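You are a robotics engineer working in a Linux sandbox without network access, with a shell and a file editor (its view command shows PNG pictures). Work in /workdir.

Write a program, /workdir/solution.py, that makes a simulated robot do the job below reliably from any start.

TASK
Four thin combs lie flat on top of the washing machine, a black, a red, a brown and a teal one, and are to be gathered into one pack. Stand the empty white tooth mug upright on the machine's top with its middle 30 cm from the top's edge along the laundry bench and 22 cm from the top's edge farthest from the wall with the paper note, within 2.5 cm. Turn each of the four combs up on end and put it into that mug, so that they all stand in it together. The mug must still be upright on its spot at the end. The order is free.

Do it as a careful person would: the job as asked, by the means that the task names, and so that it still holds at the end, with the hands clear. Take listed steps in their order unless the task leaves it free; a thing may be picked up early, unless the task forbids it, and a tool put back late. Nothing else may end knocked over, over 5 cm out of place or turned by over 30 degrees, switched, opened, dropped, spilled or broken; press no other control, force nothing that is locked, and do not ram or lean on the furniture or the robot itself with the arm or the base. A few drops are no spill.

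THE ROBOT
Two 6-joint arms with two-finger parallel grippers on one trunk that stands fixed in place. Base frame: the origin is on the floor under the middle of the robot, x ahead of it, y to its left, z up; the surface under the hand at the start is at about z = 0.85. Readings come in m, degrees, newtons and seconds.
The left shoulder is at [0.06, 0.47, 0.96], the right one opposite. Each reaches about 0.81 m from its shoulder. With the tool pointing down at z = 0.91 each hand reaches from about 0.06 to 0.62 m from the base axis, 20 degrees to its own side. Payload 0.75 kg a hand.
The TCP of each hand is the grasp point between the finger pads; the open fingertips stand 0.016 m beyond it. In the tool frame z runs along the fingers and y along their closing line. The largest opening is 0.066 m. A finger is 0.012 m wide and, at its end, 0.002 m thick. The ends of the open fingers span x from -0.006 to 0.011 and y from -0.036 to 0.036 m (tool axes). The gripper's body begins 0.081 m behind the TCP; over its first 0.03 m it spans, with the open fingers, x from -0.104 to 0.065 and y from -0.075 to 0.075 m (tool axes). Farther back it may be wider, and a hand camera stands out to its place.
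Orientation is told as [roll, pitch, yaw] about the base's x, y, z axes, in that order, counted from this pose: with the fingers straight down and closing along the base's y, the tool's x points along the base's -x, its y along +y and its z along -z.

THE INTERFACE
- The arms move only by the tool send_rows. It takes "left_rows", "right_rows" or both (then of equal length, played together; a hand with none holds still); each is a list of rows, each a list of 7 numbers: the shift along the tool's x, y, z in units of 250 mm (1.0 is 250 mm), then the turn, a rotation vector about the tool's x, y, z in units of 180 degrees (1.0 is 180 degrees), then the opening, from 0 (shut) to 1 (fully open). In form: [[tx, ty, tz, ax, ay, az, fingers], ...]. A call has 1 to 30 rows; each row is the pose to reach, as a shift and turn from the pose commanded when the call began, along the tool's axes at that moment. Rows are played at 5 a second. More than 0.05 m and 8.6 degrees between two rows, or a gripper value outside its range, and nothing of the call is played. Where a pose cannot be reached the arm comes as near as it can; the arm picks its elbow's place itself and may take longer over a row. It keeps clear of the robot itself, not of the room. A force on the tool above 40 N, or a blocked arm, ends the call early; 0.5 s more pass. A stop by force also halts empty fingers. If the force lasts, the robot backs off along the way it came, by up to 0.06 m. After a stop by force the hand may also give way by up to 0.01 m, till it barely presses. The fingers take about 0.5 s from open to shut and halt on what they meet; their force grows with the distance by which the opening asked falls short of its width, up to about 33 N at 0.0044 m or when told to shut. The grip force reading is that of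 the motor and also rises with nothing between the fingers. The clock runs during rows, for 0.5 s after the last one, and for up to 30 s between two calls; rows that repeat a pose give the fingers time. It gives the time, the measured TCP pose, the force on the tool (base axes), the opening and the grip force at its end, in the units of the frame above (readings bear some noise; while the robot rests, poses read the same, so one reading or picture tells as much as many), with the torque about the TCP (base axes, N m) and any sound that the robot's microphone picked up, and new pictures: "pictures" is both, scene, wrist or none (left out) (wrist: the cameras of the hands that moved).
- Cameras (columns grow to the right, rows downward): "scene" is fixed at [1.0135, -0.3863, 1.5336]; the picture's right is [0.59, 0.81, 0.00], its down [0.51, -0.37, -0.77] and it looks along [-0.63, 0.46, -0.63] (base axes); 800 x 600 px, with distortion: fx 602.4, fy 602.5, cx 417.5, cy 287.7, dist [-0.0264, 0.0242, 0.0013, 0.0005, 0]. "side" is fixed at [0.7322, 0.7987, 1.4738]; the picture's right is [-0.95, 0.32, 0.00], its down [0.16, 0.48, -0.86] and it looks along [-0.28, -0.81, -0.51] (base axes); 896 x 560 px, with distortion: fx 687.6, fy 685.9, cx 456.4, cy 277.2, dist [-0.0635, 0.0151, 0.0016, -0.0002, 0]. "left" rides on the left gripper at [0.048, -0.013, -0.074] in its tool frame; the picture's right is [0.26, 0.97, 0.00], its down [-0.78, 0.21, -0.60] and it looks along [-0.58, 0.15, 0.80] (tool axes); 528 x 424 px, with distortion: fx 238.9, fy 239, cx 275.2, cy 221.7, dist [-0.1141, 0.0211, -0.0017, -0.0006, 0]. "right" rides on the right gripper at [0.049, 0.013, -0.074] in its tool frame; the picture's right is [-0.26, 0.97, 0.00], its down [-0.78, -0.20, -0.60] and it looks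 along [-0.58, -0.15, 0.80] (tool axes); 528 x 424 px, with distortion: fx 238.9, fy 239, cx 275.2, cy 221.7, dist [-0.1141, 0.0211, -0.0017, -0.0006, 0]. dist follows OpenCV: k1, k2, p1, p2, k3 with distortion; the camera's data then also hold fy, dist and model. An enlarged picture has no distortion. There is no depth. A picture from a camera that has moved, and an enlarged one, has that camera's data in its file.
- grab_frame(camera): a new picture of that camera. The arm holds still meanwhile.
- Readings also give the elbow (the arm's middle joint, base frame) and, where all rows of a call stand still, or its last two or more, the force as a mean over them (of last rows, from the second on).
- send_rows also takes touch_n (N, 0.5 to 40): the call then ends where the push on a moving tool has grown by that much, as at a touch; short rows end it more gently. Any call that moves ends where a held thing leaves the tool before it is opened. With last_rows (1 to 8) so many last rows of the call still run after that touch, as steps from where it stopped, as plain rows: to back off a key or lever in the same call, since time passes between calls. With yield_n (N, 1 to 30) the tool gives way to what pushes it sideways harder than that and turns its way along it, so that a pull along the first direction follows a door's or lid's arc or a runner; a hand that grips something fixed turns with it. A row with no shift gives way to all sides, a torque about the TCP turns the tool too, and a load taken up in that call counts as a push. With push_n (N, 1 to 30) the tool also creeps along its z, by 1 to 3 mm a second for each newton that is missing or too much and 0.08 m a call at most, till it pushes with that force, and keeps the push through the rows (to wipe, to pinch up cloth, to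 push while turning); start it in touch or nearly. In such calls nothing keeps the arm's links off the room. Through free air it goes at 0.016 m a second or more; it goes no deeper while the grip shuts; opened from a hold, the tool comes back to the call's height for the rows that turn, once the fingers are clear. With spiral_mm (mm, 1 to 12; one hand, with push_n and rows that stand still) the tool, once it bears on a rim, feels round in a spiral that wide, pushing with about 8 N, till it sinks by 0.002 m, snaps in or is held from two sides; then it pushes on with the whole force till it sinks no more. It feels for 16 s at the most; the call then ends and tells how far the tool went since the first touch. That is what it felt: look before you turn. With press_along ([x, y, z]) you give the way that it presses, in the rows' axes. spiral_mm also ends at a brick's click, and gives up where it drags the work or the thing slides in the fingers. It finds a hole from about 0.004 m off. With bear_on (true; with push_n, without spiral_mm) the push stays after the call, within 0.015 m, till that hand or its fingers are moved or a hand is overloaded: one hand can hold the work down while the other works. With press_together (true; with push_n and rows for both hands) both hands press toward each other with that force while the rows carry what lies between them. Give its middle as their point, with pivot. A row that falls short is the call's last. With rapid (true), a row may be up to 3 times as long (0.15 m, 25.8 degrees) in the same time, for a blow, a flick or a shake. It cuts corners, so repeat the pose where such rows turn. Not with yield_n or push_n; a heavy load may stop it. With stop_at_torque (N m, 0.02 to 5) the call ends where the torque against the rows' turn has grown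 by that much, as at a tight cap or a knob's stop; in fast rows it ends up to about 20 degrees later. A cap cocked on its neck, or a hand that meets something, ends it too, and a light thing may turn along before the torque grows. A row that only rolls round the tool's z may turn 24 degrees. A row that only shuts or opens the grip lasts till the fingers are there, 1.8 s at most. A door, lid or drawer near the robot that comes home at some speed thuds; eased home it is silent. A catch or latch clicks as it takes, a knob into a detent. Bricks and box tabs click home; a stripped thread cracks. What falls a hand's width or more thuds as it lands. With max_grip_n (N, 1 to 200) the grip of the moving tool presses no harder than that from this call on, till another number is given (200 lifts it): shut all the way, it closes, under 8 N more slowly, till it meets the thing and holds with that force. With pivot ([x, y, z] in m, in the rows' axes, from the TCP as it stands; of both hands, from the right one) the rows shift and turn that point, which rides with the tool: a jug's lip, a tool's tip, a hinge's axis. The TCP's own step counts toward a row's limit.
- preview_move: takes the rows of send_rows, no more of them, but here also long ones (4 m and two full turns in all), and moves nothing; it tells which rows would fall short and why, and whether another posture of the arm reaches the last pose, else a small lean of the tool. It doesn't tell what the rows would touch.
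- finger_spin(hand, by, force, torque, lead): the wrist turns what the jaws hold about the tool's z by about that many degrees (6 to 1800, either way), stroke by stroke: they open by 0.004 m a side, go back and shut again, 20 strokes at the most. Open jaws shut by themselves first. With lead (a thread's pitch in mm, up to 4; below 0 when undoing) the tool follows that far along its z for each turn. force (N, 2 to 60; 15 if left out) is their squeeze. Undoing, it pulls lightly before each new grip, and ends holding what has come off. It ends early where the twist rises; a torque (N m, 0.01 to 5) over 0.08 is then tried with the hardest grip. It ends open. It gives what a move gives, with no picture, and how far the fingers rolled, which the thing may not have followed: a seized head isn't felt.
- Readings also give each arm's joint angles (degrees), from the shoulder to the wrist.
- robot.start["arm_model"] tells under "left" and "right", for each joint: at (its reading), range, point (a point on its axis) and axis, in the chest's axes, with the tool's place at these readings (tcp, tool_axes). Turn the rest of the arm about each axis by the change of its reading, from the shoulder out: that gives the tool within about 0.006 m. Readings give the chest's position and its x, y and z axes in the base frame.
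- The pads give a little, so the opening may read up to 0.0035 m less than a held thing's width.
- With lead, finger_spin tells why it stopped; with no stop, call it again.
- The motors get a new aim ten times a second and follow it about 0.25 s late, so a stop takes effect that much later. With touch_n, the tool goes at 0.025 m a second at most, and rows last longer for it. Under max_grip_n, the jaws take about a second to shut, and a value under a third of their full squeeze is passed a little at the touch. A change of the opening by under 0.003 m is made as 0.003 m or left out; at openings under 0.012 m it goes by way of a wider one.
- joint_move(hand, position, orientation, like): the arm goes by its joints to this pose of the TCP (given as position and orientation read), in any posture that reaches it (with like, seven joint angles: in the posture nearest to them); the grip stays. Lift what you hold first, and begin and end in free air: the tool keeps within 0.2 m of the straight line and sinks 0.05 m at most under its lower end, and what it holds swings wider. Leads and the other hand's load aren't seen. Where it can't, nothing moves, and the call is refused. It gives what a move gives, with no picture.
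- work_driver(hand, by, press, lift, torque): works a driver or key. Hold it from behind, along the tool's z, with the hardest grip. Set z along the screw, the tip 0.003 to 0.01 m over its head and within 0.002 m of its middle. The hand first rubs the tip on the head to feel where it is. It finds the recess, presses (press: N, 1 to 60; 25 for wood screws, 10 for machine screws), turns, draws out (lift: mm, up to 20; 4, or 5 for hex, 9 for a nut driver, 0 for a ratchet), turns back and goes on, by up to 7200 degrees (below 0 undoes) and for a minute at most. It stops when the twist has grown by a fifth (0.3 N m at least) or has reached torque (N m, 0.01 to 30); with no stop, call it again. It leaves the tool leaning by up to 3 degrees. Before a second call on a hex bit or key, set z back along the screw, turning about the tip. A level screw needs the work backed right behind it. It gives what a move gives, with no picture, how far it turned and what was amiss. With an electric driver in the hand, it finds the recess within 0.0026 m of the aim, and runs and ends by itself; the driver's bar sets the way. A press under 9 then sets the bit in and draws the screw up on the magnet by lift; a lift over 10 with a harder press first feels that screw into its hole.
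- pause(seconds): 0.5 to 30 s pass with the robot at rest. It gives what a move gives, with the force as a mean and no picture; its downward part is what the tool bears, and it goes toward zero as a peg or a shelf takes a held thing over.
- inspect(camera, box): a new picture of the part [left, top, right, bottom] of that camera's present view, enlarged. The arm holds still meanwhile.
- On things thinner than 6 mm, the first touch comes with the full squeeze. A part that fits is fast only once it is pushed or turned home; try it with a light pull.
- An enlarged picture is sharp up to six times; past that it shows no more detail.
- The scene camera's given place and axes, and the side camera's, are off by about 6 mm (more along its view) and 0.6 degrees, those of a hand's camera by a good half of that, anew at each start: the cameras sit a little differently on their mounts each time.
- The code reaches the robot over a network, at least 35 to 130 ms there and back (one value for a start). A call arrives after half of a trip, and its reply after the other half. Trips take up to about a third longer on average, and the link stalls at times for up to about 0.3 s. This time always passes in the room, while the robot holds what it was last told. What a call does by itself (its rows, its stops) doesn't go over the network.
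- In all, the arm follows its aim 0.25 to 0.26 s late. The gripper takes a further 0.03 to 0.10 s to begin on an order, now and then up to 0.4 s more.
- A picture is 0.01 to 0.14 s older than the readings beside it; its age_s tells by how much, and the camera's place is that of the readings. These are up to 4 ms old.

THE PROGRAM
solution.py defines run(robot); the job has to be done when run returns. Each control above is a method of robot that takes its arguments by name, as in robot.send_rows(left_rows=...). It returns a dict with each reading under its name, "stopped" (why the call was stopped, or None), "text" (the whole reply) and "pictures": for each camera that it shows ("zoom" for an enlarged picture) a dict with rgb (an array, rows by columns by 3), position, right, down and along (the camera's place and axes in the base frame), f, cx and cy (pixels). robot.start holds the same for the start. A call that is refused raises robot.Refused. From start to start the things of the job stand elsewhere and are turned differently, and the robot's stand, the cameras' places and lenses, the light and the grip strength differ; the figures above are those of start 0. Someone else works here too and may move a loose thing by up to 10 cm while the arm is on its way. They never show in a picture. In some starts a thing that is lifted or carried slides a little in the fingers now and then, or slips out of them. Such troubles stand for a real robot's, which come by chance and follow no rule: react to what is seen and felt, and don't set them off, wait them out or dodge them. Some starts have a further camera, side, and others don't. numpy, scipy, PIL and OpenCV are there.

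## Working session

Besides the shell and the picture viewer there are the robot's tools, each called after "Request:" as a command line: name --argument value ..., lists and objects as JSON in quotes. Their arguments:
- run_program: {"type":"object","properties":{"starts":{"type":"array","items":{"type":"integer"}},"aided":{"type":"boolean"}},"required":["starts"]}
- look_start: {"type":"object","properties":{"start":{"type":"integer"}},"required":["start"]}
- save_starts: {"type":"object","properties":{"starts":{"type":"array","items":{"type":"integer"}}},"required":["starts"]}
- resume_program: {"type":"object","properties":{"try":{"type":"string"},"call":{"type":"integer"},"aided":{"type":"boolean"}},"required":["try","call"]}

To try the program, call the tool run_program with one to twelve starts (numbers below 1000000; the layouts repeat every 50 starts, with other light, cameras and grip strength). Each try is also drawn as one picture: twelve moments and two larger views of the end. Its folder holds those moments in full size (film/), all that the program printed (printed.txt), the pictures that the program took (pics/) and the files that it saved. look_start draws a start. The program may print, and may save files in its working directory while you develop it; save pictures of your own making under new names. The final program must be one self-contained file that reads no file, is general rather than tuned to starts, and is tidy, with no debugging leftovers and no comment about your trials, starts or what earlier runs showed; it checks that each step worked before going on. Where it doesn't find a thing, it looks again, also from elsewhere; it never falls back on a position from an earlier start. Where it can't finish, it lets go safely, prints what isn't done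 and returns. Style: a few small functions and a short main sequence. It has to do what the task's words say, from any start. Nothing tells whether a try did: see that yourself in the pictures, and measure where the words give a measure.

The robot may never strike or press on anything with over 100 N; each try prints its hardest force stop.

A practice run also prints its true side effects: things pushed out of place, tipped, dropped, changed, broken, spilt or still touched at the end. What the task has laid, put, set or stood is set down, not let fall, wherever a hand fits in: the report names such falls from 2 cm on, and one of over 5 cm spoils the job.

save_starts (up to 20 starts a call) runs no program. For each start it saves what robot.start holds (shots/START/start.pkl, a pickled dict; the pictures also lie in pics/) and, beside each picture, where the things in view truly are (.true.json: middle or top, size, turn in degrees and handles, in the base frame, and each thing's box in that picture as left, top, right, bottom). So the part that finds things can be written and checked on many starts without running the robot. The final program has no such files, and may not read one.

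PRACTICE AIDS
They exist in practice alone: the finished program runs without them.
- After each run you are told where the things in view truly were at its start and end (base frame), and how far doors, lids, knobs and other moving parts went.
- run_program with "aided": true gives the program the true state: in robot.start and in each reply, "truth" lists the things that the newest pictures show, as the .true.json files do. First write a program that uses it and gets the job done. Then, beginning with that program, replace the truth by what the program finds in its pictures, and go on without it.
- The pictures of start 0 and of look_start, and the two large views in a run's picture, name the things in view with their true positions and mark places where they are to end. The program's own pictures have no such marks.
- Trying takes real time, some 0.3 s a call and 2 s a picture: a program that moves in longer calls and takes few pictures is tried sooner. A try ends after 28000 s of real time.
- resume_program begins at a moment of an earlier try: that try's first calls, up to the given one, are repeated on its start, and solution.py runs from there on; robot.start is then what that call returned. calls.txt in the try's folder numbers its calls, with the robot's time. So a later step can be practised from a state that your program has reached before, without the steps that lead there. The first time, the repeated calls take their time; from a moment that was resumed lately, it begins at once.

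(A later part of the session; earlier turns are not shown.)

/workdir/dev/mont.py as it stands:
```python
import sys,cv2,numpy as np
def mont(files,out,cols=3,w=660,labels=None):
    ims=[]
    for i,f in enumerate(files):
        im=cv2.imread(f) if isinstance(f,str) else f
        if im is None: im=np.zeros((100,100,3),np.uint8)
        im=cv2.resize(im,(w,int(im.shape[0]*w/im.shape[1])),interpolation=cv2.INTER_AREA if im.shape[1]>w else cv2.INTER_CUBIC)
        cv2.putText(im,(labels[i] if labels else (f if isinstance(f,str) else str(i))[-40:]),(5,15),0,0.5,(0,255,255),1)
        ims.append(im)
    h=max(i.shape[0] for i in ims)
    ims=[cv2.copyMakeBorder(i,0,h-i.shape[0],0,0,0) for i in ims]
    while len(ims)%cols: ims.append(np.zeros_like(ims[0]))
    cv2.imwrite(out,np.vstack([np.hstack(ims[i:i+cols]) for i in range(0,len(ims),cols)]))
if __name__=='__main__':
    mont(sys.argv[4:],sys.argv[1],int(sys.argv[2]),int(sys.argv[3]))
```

View /workdir/view/m.png

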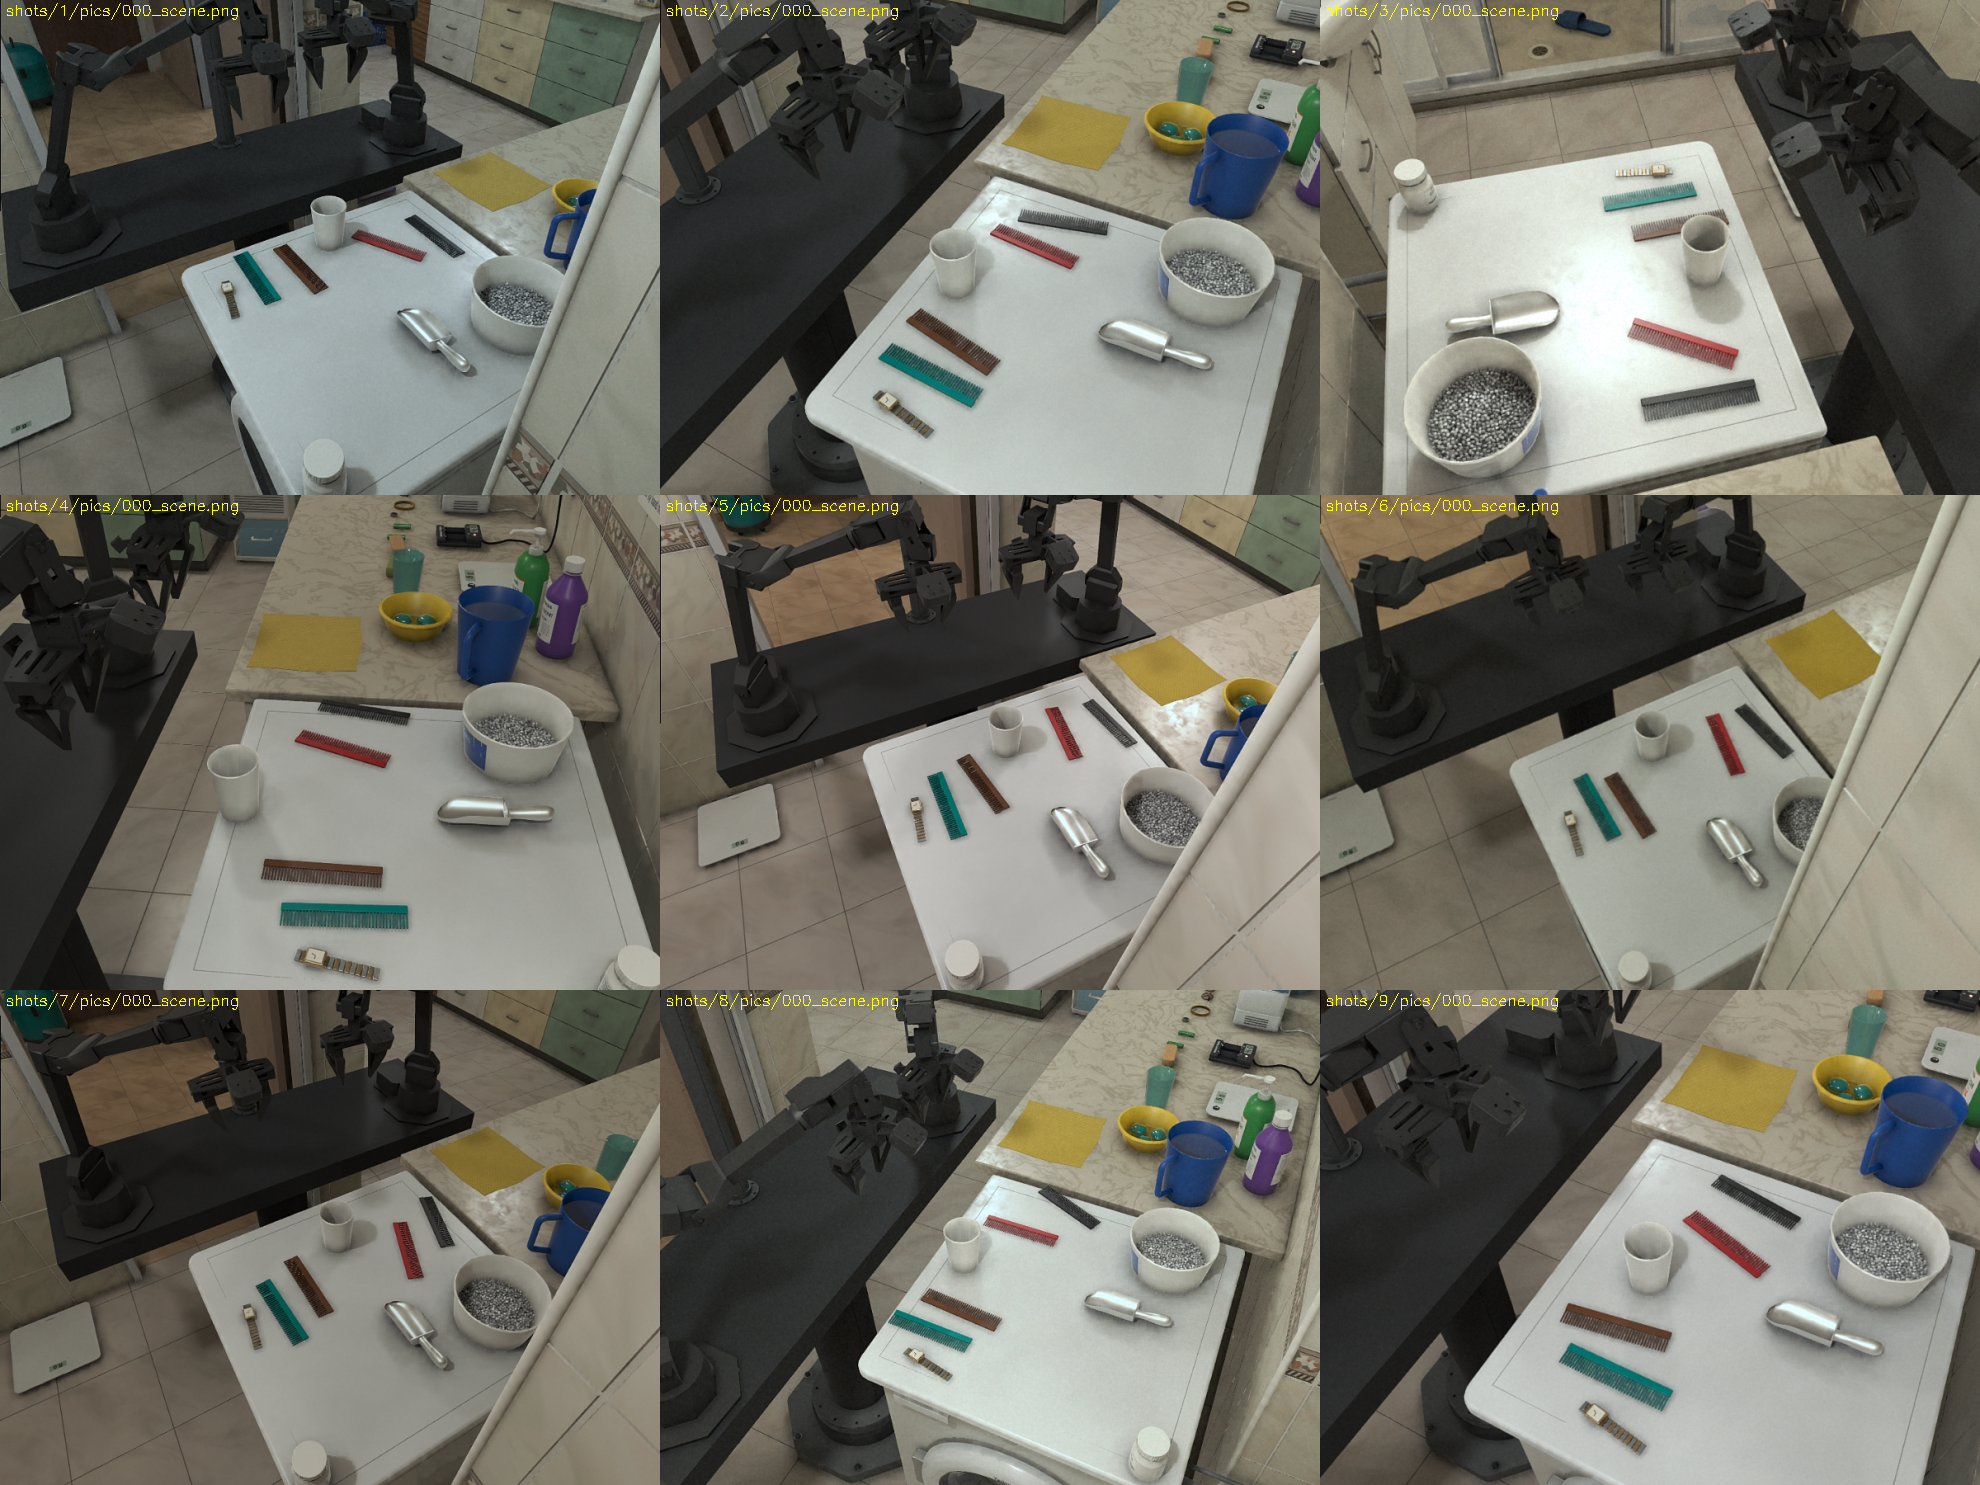

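```bash
cd /workdir; python3 dev/mont.py view/m.png 5 400 $(for i in $(seq 10 29); do echo shots/$i/pics/000_scene.png; done); python3 dev/mont.py view/m2.png 5 400 $(for i in $(seq 30 49); do echo shots/$i/pics/000_scene.png; done)
cat > dev/stats.py <<'E'
import json,pickle,glob,sys,numpy as np
C=[];M=[];W=[]
for s in range(50):
    d=pickle.load(open(f'shots/{s}/start.pkl','rb'))
    th={}
    for f in glob.glob(f'shots/{s}/pics/*.true.json'):
        for t in json.load(open(f))['things']:
            th[(t['name'],tuple(t.get('centre',t.get('top'))))]=t
    top=[t for t in th.values() if t['name']=='washing machine top'][0]
    cs=sorted([t for t in th.values() if t['name']=='comb'],key=lambda t:t['centre'][1])
    m=[t for t in th.values() if t['name']=='tooth mug'][0]
    print(s,len(d['pictures']),top['top'][:2],top['yaw'],'mug',m['centre'][:2],' '.join('(%.3f %.3f %4d)'%(c['centre'][0],c['centre'][1],(c['yaw']+90)%180-90) for c in cs), set(tuple(c['size']) for c in cs),m['size'], round(d['pictures']['left']['f']))
E
python3 dev/stats.py
```

```text
0 4 [0.6, 0.16] -90.0 mug [0.392, 0.061] (0.465 -0.120    0) (0.444 -0.060   -1) (0.478 0.181  -23) (0.484 0.268   -2) {(0.166, 0.034, 0.004)} [0.074, 0.07, 0.098] 239
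1 4 [0.65, 0.11] -90.0 mug [0.396, 0.011] (0.416 -0.170    0) (0.437 -0.083    4) (0.471 0.115   29) (0.495 0.221    2) {(0.166, 0.034, 0.004)} [0.074, 0.07, 0.098] 239
2 4 [0.65, 0.11] -90.0 mug [0.398, 0.005] (0.451 -0.164   -3) (0.449 -0.097  -11) (0.472 0.148   -5) (0.494 0.228   14) {(0.166, 0.034, 0.004)} [0.074, 0.07, 0.098] 239
3 4 [0.65, 0.06] -90.0 mug [0.41, -0.049] (0.458 -0.226    0) (0.422 -0.150    0) (0.475 0.072  -33) (0.473 0.166   -3) {(0.166, 0.034, 0.004)} [0.074, 0.07, 0.098] 239
4 4 [0.7, 0.16] -90.0 mug [0.395, 0.062] (0.570 -0.116    3) (0.534 -0.050    0) (0.539 0.216  -19) (0.569 0.320  -10) {(0.166, 0.034, 0.004)} [0.074, 0.07, 0.098] 239
5 4 [0.6, 0.11] -90.0 mug [0.404, 0.0] (0.488 -0.174   -3) (0.470 -0.087    7) (0.418 0.141  -10) (0.438 0.254    5) {(0.166, 0.034, 0.004)} [0.074, 0.07, 0.098] 239
6 4 [0.65, 0.11] -90.0 mug [0.436, -0.003] (0.503 -0.170    0) (0.532 -0.108    2) (0.497 0.145  -12) (0.508 0.241    8) {(0.166, 0.034, 0.004)} [0.074, 0.07, 0.098] 239
7 4 [0.65, 0.06] -90.0 mug [0.45, -0.039] (0.550 -0.224    3) (0.521 -0.150    0) (0.543 0.087  -23) (0.505 0.196  -19) {(0.166, 0.034, 0.004)} [0.074, 0.07, 0.098] 239
8 4 [0.65, 0.11] -90.0 mug [0.382, 0.012] (0.402 -0.170    0) (0.432 -0.100   -3) (0.451 0.147    1) (0.520 0.262  -23) {(0.166, 0.034, 0.004)} [0.074, 0.07, 0.098] 239
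9 4 [0.65, 0.11] -90.0 mug [0.458, -0.002] (0.491 -0.170    0) (0.453 -0.101    9) (0.536 0.119  -20) (0.546 0.227  -12) {(0.166, 0.034, 0.004)} [0.074, 0.07, 0.098] 239
10 4 [0.6, 0.16] -90.0 mug [0.406, 0.053] (0.445 -0.134    0) (0.430 -0.062    6) (0.518 0.149    5) (0.390 0.319   -9) {(0.166, 0.034, 0.004)} [0.074, 0.07, 0.098] 239
11 4 [0.7, 0.11] -90.0 mug [0.408, -0.014] (0.572 -0.168   13) (0.452 -0.100    0) (0.452 0.150    0) (0.505 0.262   18) {(0.166, 0.034, 0.004)} [0.074, 0.07, 0.098] 239
12 4 [0.65, 0.11] -90.0 mug [0.347, -0.016] (0.450 -0.199    0) (0.450 -0.129    0) (0.428 0.152    3) (0.448 0.273  -10) {(0.166, 0.034, 0.004)} [0.074, 0.07, 0.098] 239
13 4 [0.6, 0.16] -90.0 mug [0.288, 0.05] (0.295 -0.156  -89) (0.337 -0.031    0) (0.396 0.159   77) (0.377 0.311  -13) {(0.166, 0.034, 0.004)} [0.074, 0.07, 0.098] 239
14 4 [0.6, 0.16] -90.0 mug [0.34, 0.017] (0.400 -0.153    0) (0.415 -0.077   18) (0.377 0.149    2) (0.414 0.291   46) {(0.166, 0.034, 0.004)} [0.074, 0.07, 0.098] 239
15 4 [0.7, 0.06] -90.0 mug [0.454, -0.066] (0.500 -0.251    0) (0.512 -0.173  -13) (0.497 0.096  -27) (0.580 0.190   -2) {(0.166, 0.034, 0.004)} [0.074, 0.07, 0.098] 239
16 4 [0.7, 0.11] -90.0 mug [0.473, 0.0] (0.457 -0.157   -6) (0.525 -0.083   -4) (0.471 0.133  -14) (0.633 0.215  -83) {(0.166, 0.034, 0.004)} [0.074, 0.07, 0.098] 239
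17 4 [0.65, 0.06] -90.0 mug [0.402, -0.044] (0.408 -0.220    0) (0.408 -0.150    0) (0.408 0.100    0) (0.534 0.172   81) {(0.166, 0.034, 0.004)} [0.074, 0.07, 0.098] 239
18 4 [0.65, 0.16] -90.0 mug [0.404, 0.023] (0.450 -0.157    0) (0.377 -0.078   14) (0.460 0.159   -5) (0.455 0.263  -27) {(0.166, 0.034, 0.004)} [0.074, 0.07, 0.098] 239
19 4 [0.65, 0.11] -90.0 mug [0.373, 0.006] (0.479 -0.170    0) (0.479 -0.100    0) (0.479 0.150    0) (0.613 0.176  -77) {(0.166, 0.034, 0.004)} [0.074, 0.07, 0.098] 239
20 4 [0.6, 0.06] -90.0 mug [0.349, -0.04] (0.440 -0.201   -1) (0.409 -0.151    0) (0.489 0.034   -2) (0.418 0.197  -13) {(0.166, 0.034, 0.004)} [0.074, 0.07, 0.098] 239
21 4 [0.65, 0.11] -90.0 mug [0.446, 0.008] (0.499 -0.172    5) (0.482 -0.100    0) (0.474 0.140  -24) (0.617 0.186  -76) {(0.166, 0.034, 0.004)} [0.074, 0.07, 0.098] 239
22 4 [0.65, 0.11] -90.0 mug [0.39, 0.035] (0.471 -0.118   -1) (0.450 -0.065    0) (0.489 0.146   82) (0.450 0.274    5) {(0.166, 0.034, 0.004)} [0.074, 0.07, 0.098] 239
23 4 [0.7, 0.11] -90.0 mug [0.469, 0.016] (0.508 -0.173   -7) (0.461 -0.092   15) (0.506 0.148   19) (0.540 0.231    0) {(0.166, 0.034, 0.004)} [0.074, 0.07, 0.098] 239
24 4 [0.7, 0.11] -90.0 mug [0.44, 0.033] (0.500 -0.137    0) (0.500 -0.067    0) (0.498 0.174   -2) (0.523 0.269   12) {(0.166, 0.034, 0.004)} [0.074, 0.07, 0.098] 239
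25 4 [0.6, 0.11] -90.0 mug [0.423, -0.049] (0.400 -0.219    0) (0.400 -0.149    0) (0.424 0.087   -5) (0.458 0.230   -3) {(0.166, 0.034, 0.004)} [0.074, 0.07, 0.098] 239
26 4 [0.7, 0.16] -90.0 mug [0.457, 0.051] (0.497 -0.128   -2) (0.569 -0.027    3) (0.583 0.141   11) (0.574 0.241   18) {(0.166, 0.034, 0.004)} [0.074, 0.07, 0.098] 239
27 4 [0.65, 0.11] -90.0 mug [0.368, 0.001] (0.461 -0.163   11) (0.380 -0.085   -9) (0.444 0.130   -8) (0.444 0.225   16) {(0.166, 0.034, 0.004)} [0.074, 0.07, 0.098] 239
28 4 [0.65, 0.11] -90.0 mug [0.419, 0.0] (0.506 -0.180    5) (0.493 -0.092   11) (0.448 0.135  -19) (0.515 0.267   11) {(0.166, 0.034, 0.004)} [0.074, 0.07, 0.098] 239
29 4 [0.6, 0.06] -90.0 mug [0.358, -0.081] (0.408 -0.246    4) (0.400 -0.190    0) (0.432 0.043   -7) (0.396 0.189   64) {(0.166, 0.034, 0.004)} [0.074, 0.07, 0.098] 239
30 4 [0.7, 0.06] -90.0 mug [0.459, -0.051] (0.539 -0.220    0) (0.539 -0.150    0) (0.588 0.053   13) (0.515 0.165   28) {(0.166, 0.034, 0.004)} [0.074, 0.07, 0.098] 239
31 4 [0.7, 0.06] -90.0 mug [0.44, -0.015] (0.518 -0.180   11) (0.500 -0.115    0) (0.582 0.069  -39) (0.500 0.215    0) {(0.166, 0.034, 0.004)} [0.074, 0.07, 0.098] 239
32 4 [0.6, 0.11] -90.0 mug [0.372, 0.011] (0.450 -0.160    2) (0.347 -0.089    5) (0.456 0.116   36) (0.438 0.247    6) {(0.166, 0.034, 0.004)} [0.074, 0.07, 0.098] 239
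33 4 [0.7, 0.16] -90.0 mug [0.45, 0.03] (0.579 -0.152   11) (0.467 -0.065   -7) (0.491 0.148   -8) (0.471 0.282   58) {(0.166, 0.034, 0.004)} [0.074, 0.07, 0.098] 239
34 4 [0.7, 0.11] -90.0 mug [0.417, 0.0] (0.447 -0.170    0) (0.447 -0.100    0) (0.480 0.131  -30) (0.484 0.250   25) {(0.166, 0.034, 0.004)} [0.074, 0.07, 0.098] 239
35 4 [0.7, 0.16] -90.0 mug [0.446, 0.061] (0.504 -0.118   -6) (0.532 -0.050    0) (0.518 0.205  -20) (0.538 0.309  -10) {(0.166, 0.034, 0.004)} [0.074, 0.07, 0.098] 239
36 4 [0.65, 0.16] -90.0 mug [0.39, 0.008] (0.450 -0.162    0) (0.522 -0.053  -19) (0.450 0.158    0) (0.431 0.231    7) {(0.166, 0.034, 0.004)} [0.074, 0.07, 0.098] 239
37 4 [0.65, 0.16] -90.0 mug [0.381, 0.066] (0.404 -0.120    0) (0.435 -0.036   -4) (0.404 0.200    0) (0.473 0.284   19) {(0.166, 0.034, 0.004)} [0.074, 0.07, 0.098] 239
38 4 [0.7, 0.11] -90.0 mug [0.391, 0.0] (0.470 -0.165   -7) (0.451 -0.100    0) (0.472 0.108   24) (0.565 0.207   -4) {(0.166, 0.034, 0.004)} [0.074, 0.07, 0.098] 239
39 4 [0.7, 0.16] -90.0 mug [0.388, 0.009] (0.507 -0.160    4) (0.496 -0.082    0) (0.488 0.138  -11) (0.518 0.300   -4) {(0.166, 0.034, 0.004)} [0.074, 0.07, 0.098] 239
40 4 [0.65, 0.06] -90.0 mug [0.413, -0.056] (0.504 -0.230    1) (0.517 -0.161   -2) (0.507 0.088  -11) (0.551 0.172   -9) {(0.166, 0.034, 0.004)} [0.074, 0.07, 0.098] 239
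41 4 [0.65, 0.06] -90.0 mug [0.378, -0.007] (0.450 -0.191    0) (0.378 -0.107   -2) (0.524 0.085  -22) (0.469 0.192   -9) {(0.166, 0.034, 0.004)} [0.074, 0.07, 0.098] 239
42 4 [0.65, 0.16] -90.0 mug [0.354, 0.047] (0.432 -0.124   -4) (0.429 -0.035    2) (0.445 0.191    0) (0.420 0.279  -10) {(0.166, 0.034, 0.004)} [0.074, 0.07, 0.098] 239
43 4 [0.65, 0.11] -90.0 mug [0.396, 0.002] (0.394 -0.177   -1) (0.381 -0.097    3) (0.427 0.143    3) (0.477 0.235  -22) {(0.166, 0.034, 0.004)} [0.074, 0.07, 0.098] 239
44 4 [0.6, 0.11] -90.0 mug [0.402, 0.002] (0.444 -0.182    3) (0.427 -0.116    3) (0.371 0.138   46) (0.408 0.258    3) {(0.166, 0.034, 0.004)} [0.074, 0.07, 0.098] 239
45 4 [0.65, 0.16] -90.0 mug [0.353, 0.041] (0.557 -0.102   -9) (0.506 -0.038    3) (0.458 0.198    5) (0.541 0.307  -35) {(0.166, 0.034, 0.004)} [0.074, 0.07, 0.098] 239
46 4 [0.65, 0.11] -90.0 mug [0.353, 0.006] (0.528 -0.162    7) (0.457 -0.076    4) (0.498 0.122   -6) (0.573 0.226   -6) {(0.166, 0.034, 0.004)} [0.074, 0.07, 0.098] 239
47 4 [0.6, 0.16] -90.0 mug [0.305, 0.05] (0.365 -0.120    0) (0.397 -0.053   -9) (0.365 0.200    0) (0.373 0.285  -13) {(0.166, 0.034, 0.004)} [0.074, 0.07, 0.098] 239
48 4 [0.65, 0.11] -90.0 mug [0.481, -0.051] (0.450 -0.209    0) (0.478 -0.146   -8) (0.481 0.090    7) (0.549 0.211   -4) {(0.166, 0.034, 0.004)} [0.074, 0.07, 0.098] 239
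49 4 [0.7, 0.11] -90.0 mug [0.396, 0.011] (0.458 -0.170    0) (0.458 -0.100    0) (0.484 0.124   15) (0.503 0.248  -37) {(0.166, 0.034, 0.004)} [0.074, 0.07, 0.098] 239
```

View /workdir/view/m.png

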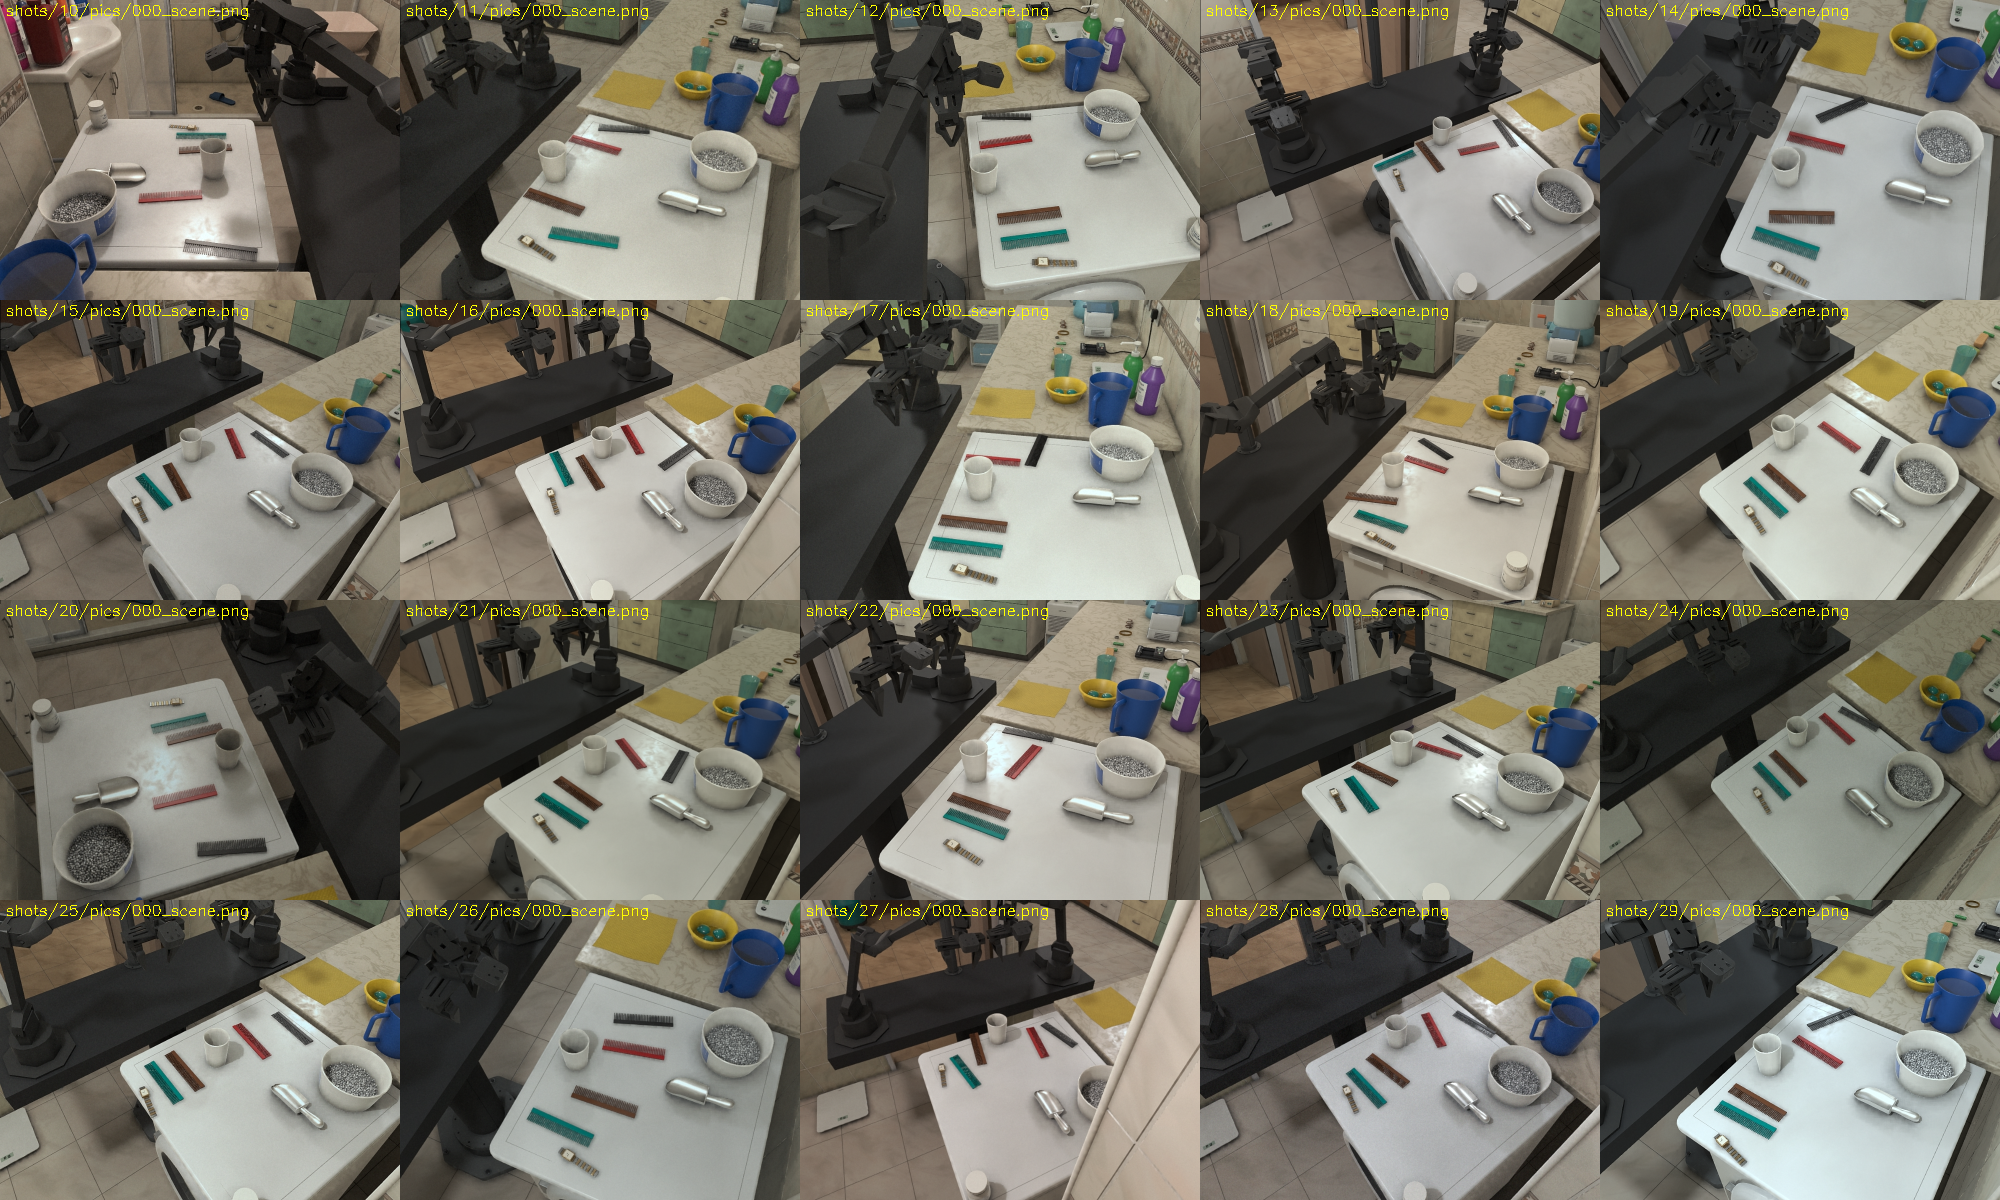

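View /workdir/view/m2.png

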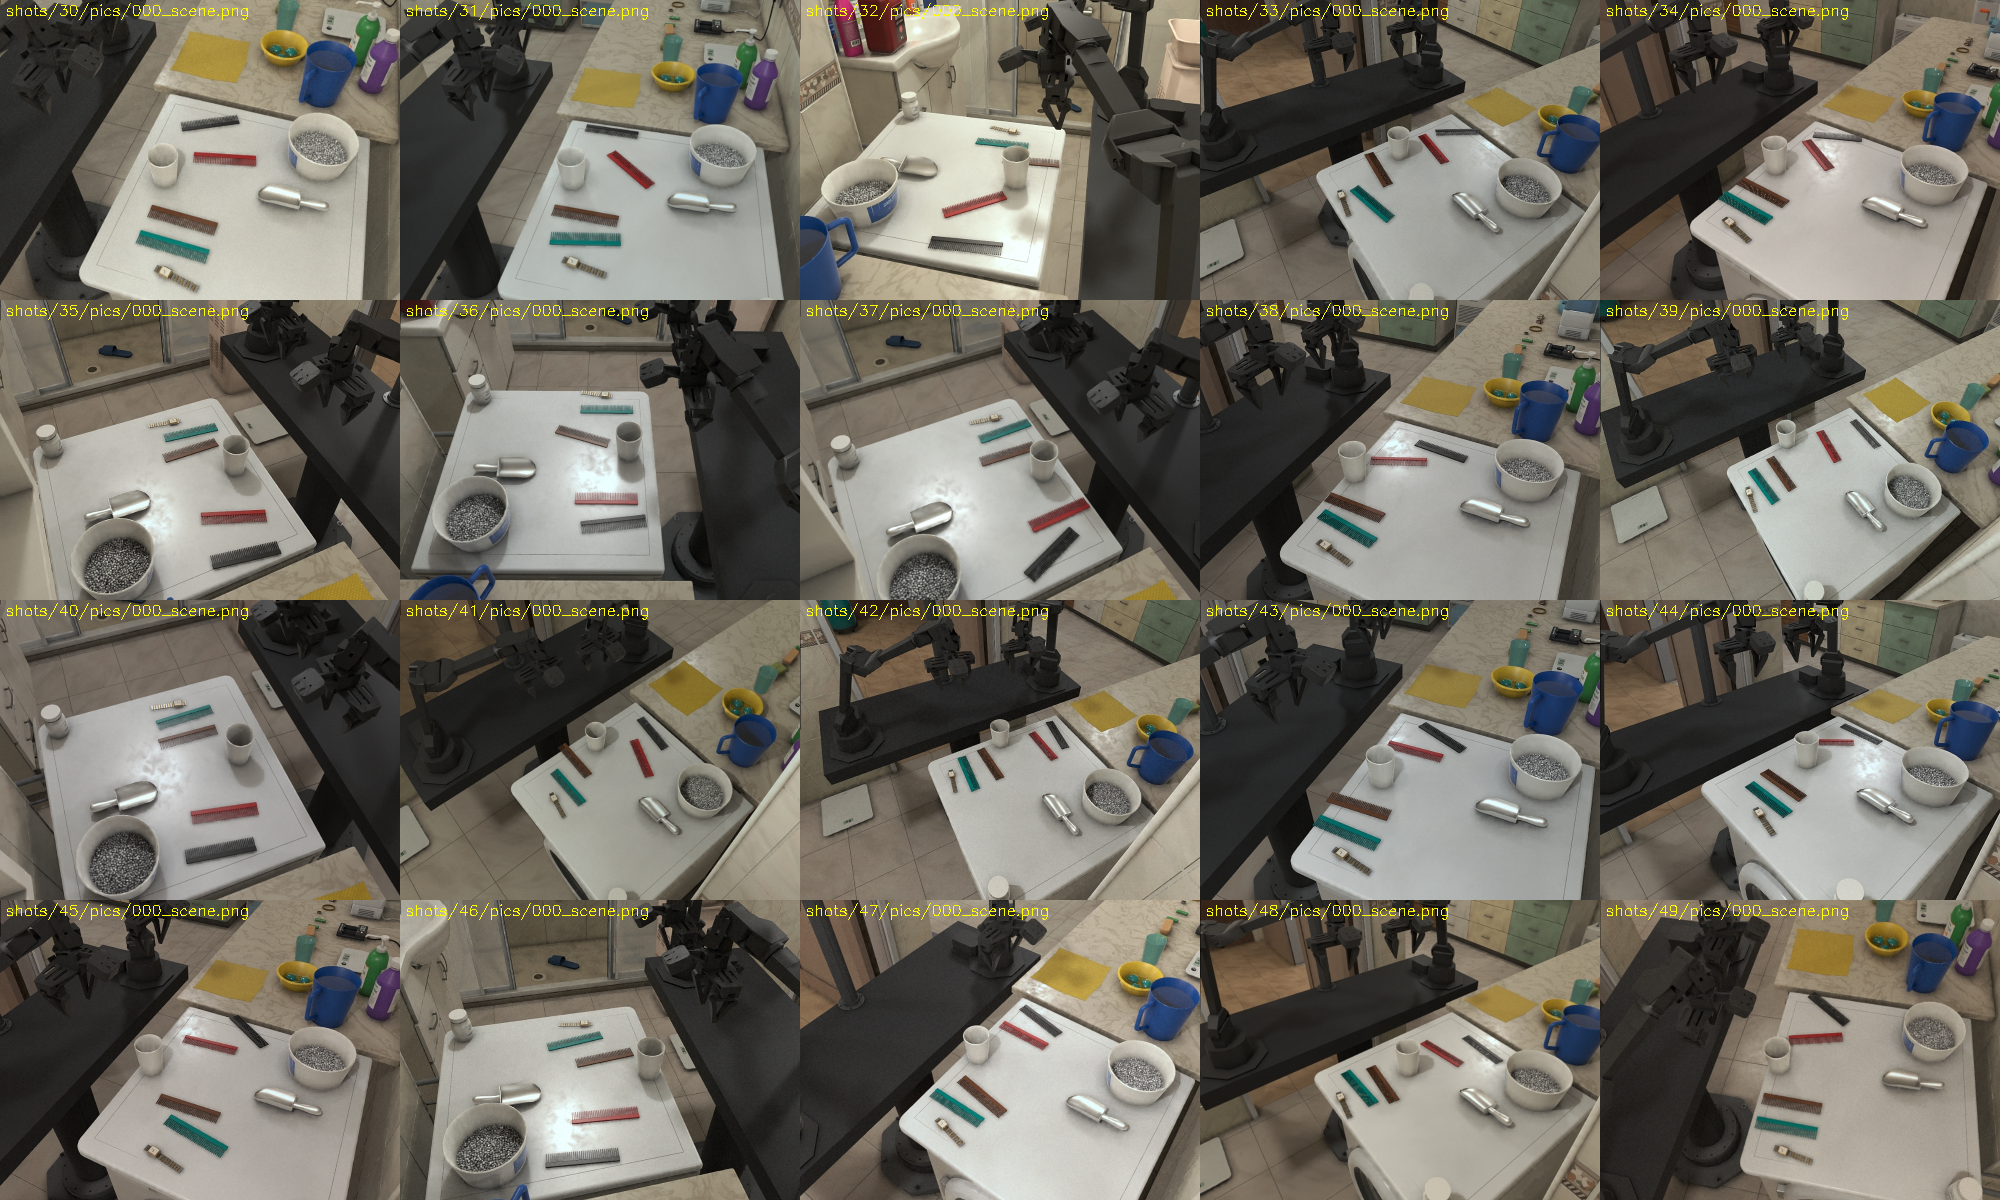

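```bash
cd /workdir; python3 dev/mont.py view/m.png 2 1000 shots/{0,4}/pics/000_left.png shots/{0,4}/pics/000_right.png; python3 -c "
import cv2
a=cv2.imread('shots/5/pics/000_scene.png')[0:200,200:560]
b=cv2.imread('shots/0/pics/000_side.png')[0:260,440:800]
c=cv2.imread('shots/4/pics/000_scene.png')[230:600,230:590]
import numpy as np
cv2.imwrite('view/m2.png',np.hstack([cv2.resize(np.vstack([a,b]),None,fx=2.5,fy=2.5,interpolation=cv2.INTER_CUBIC), cv2.resize(c,(1119,1150),interpolation=cv2.INTER_CUBIC)]))
"
```

```text
(no output)
```

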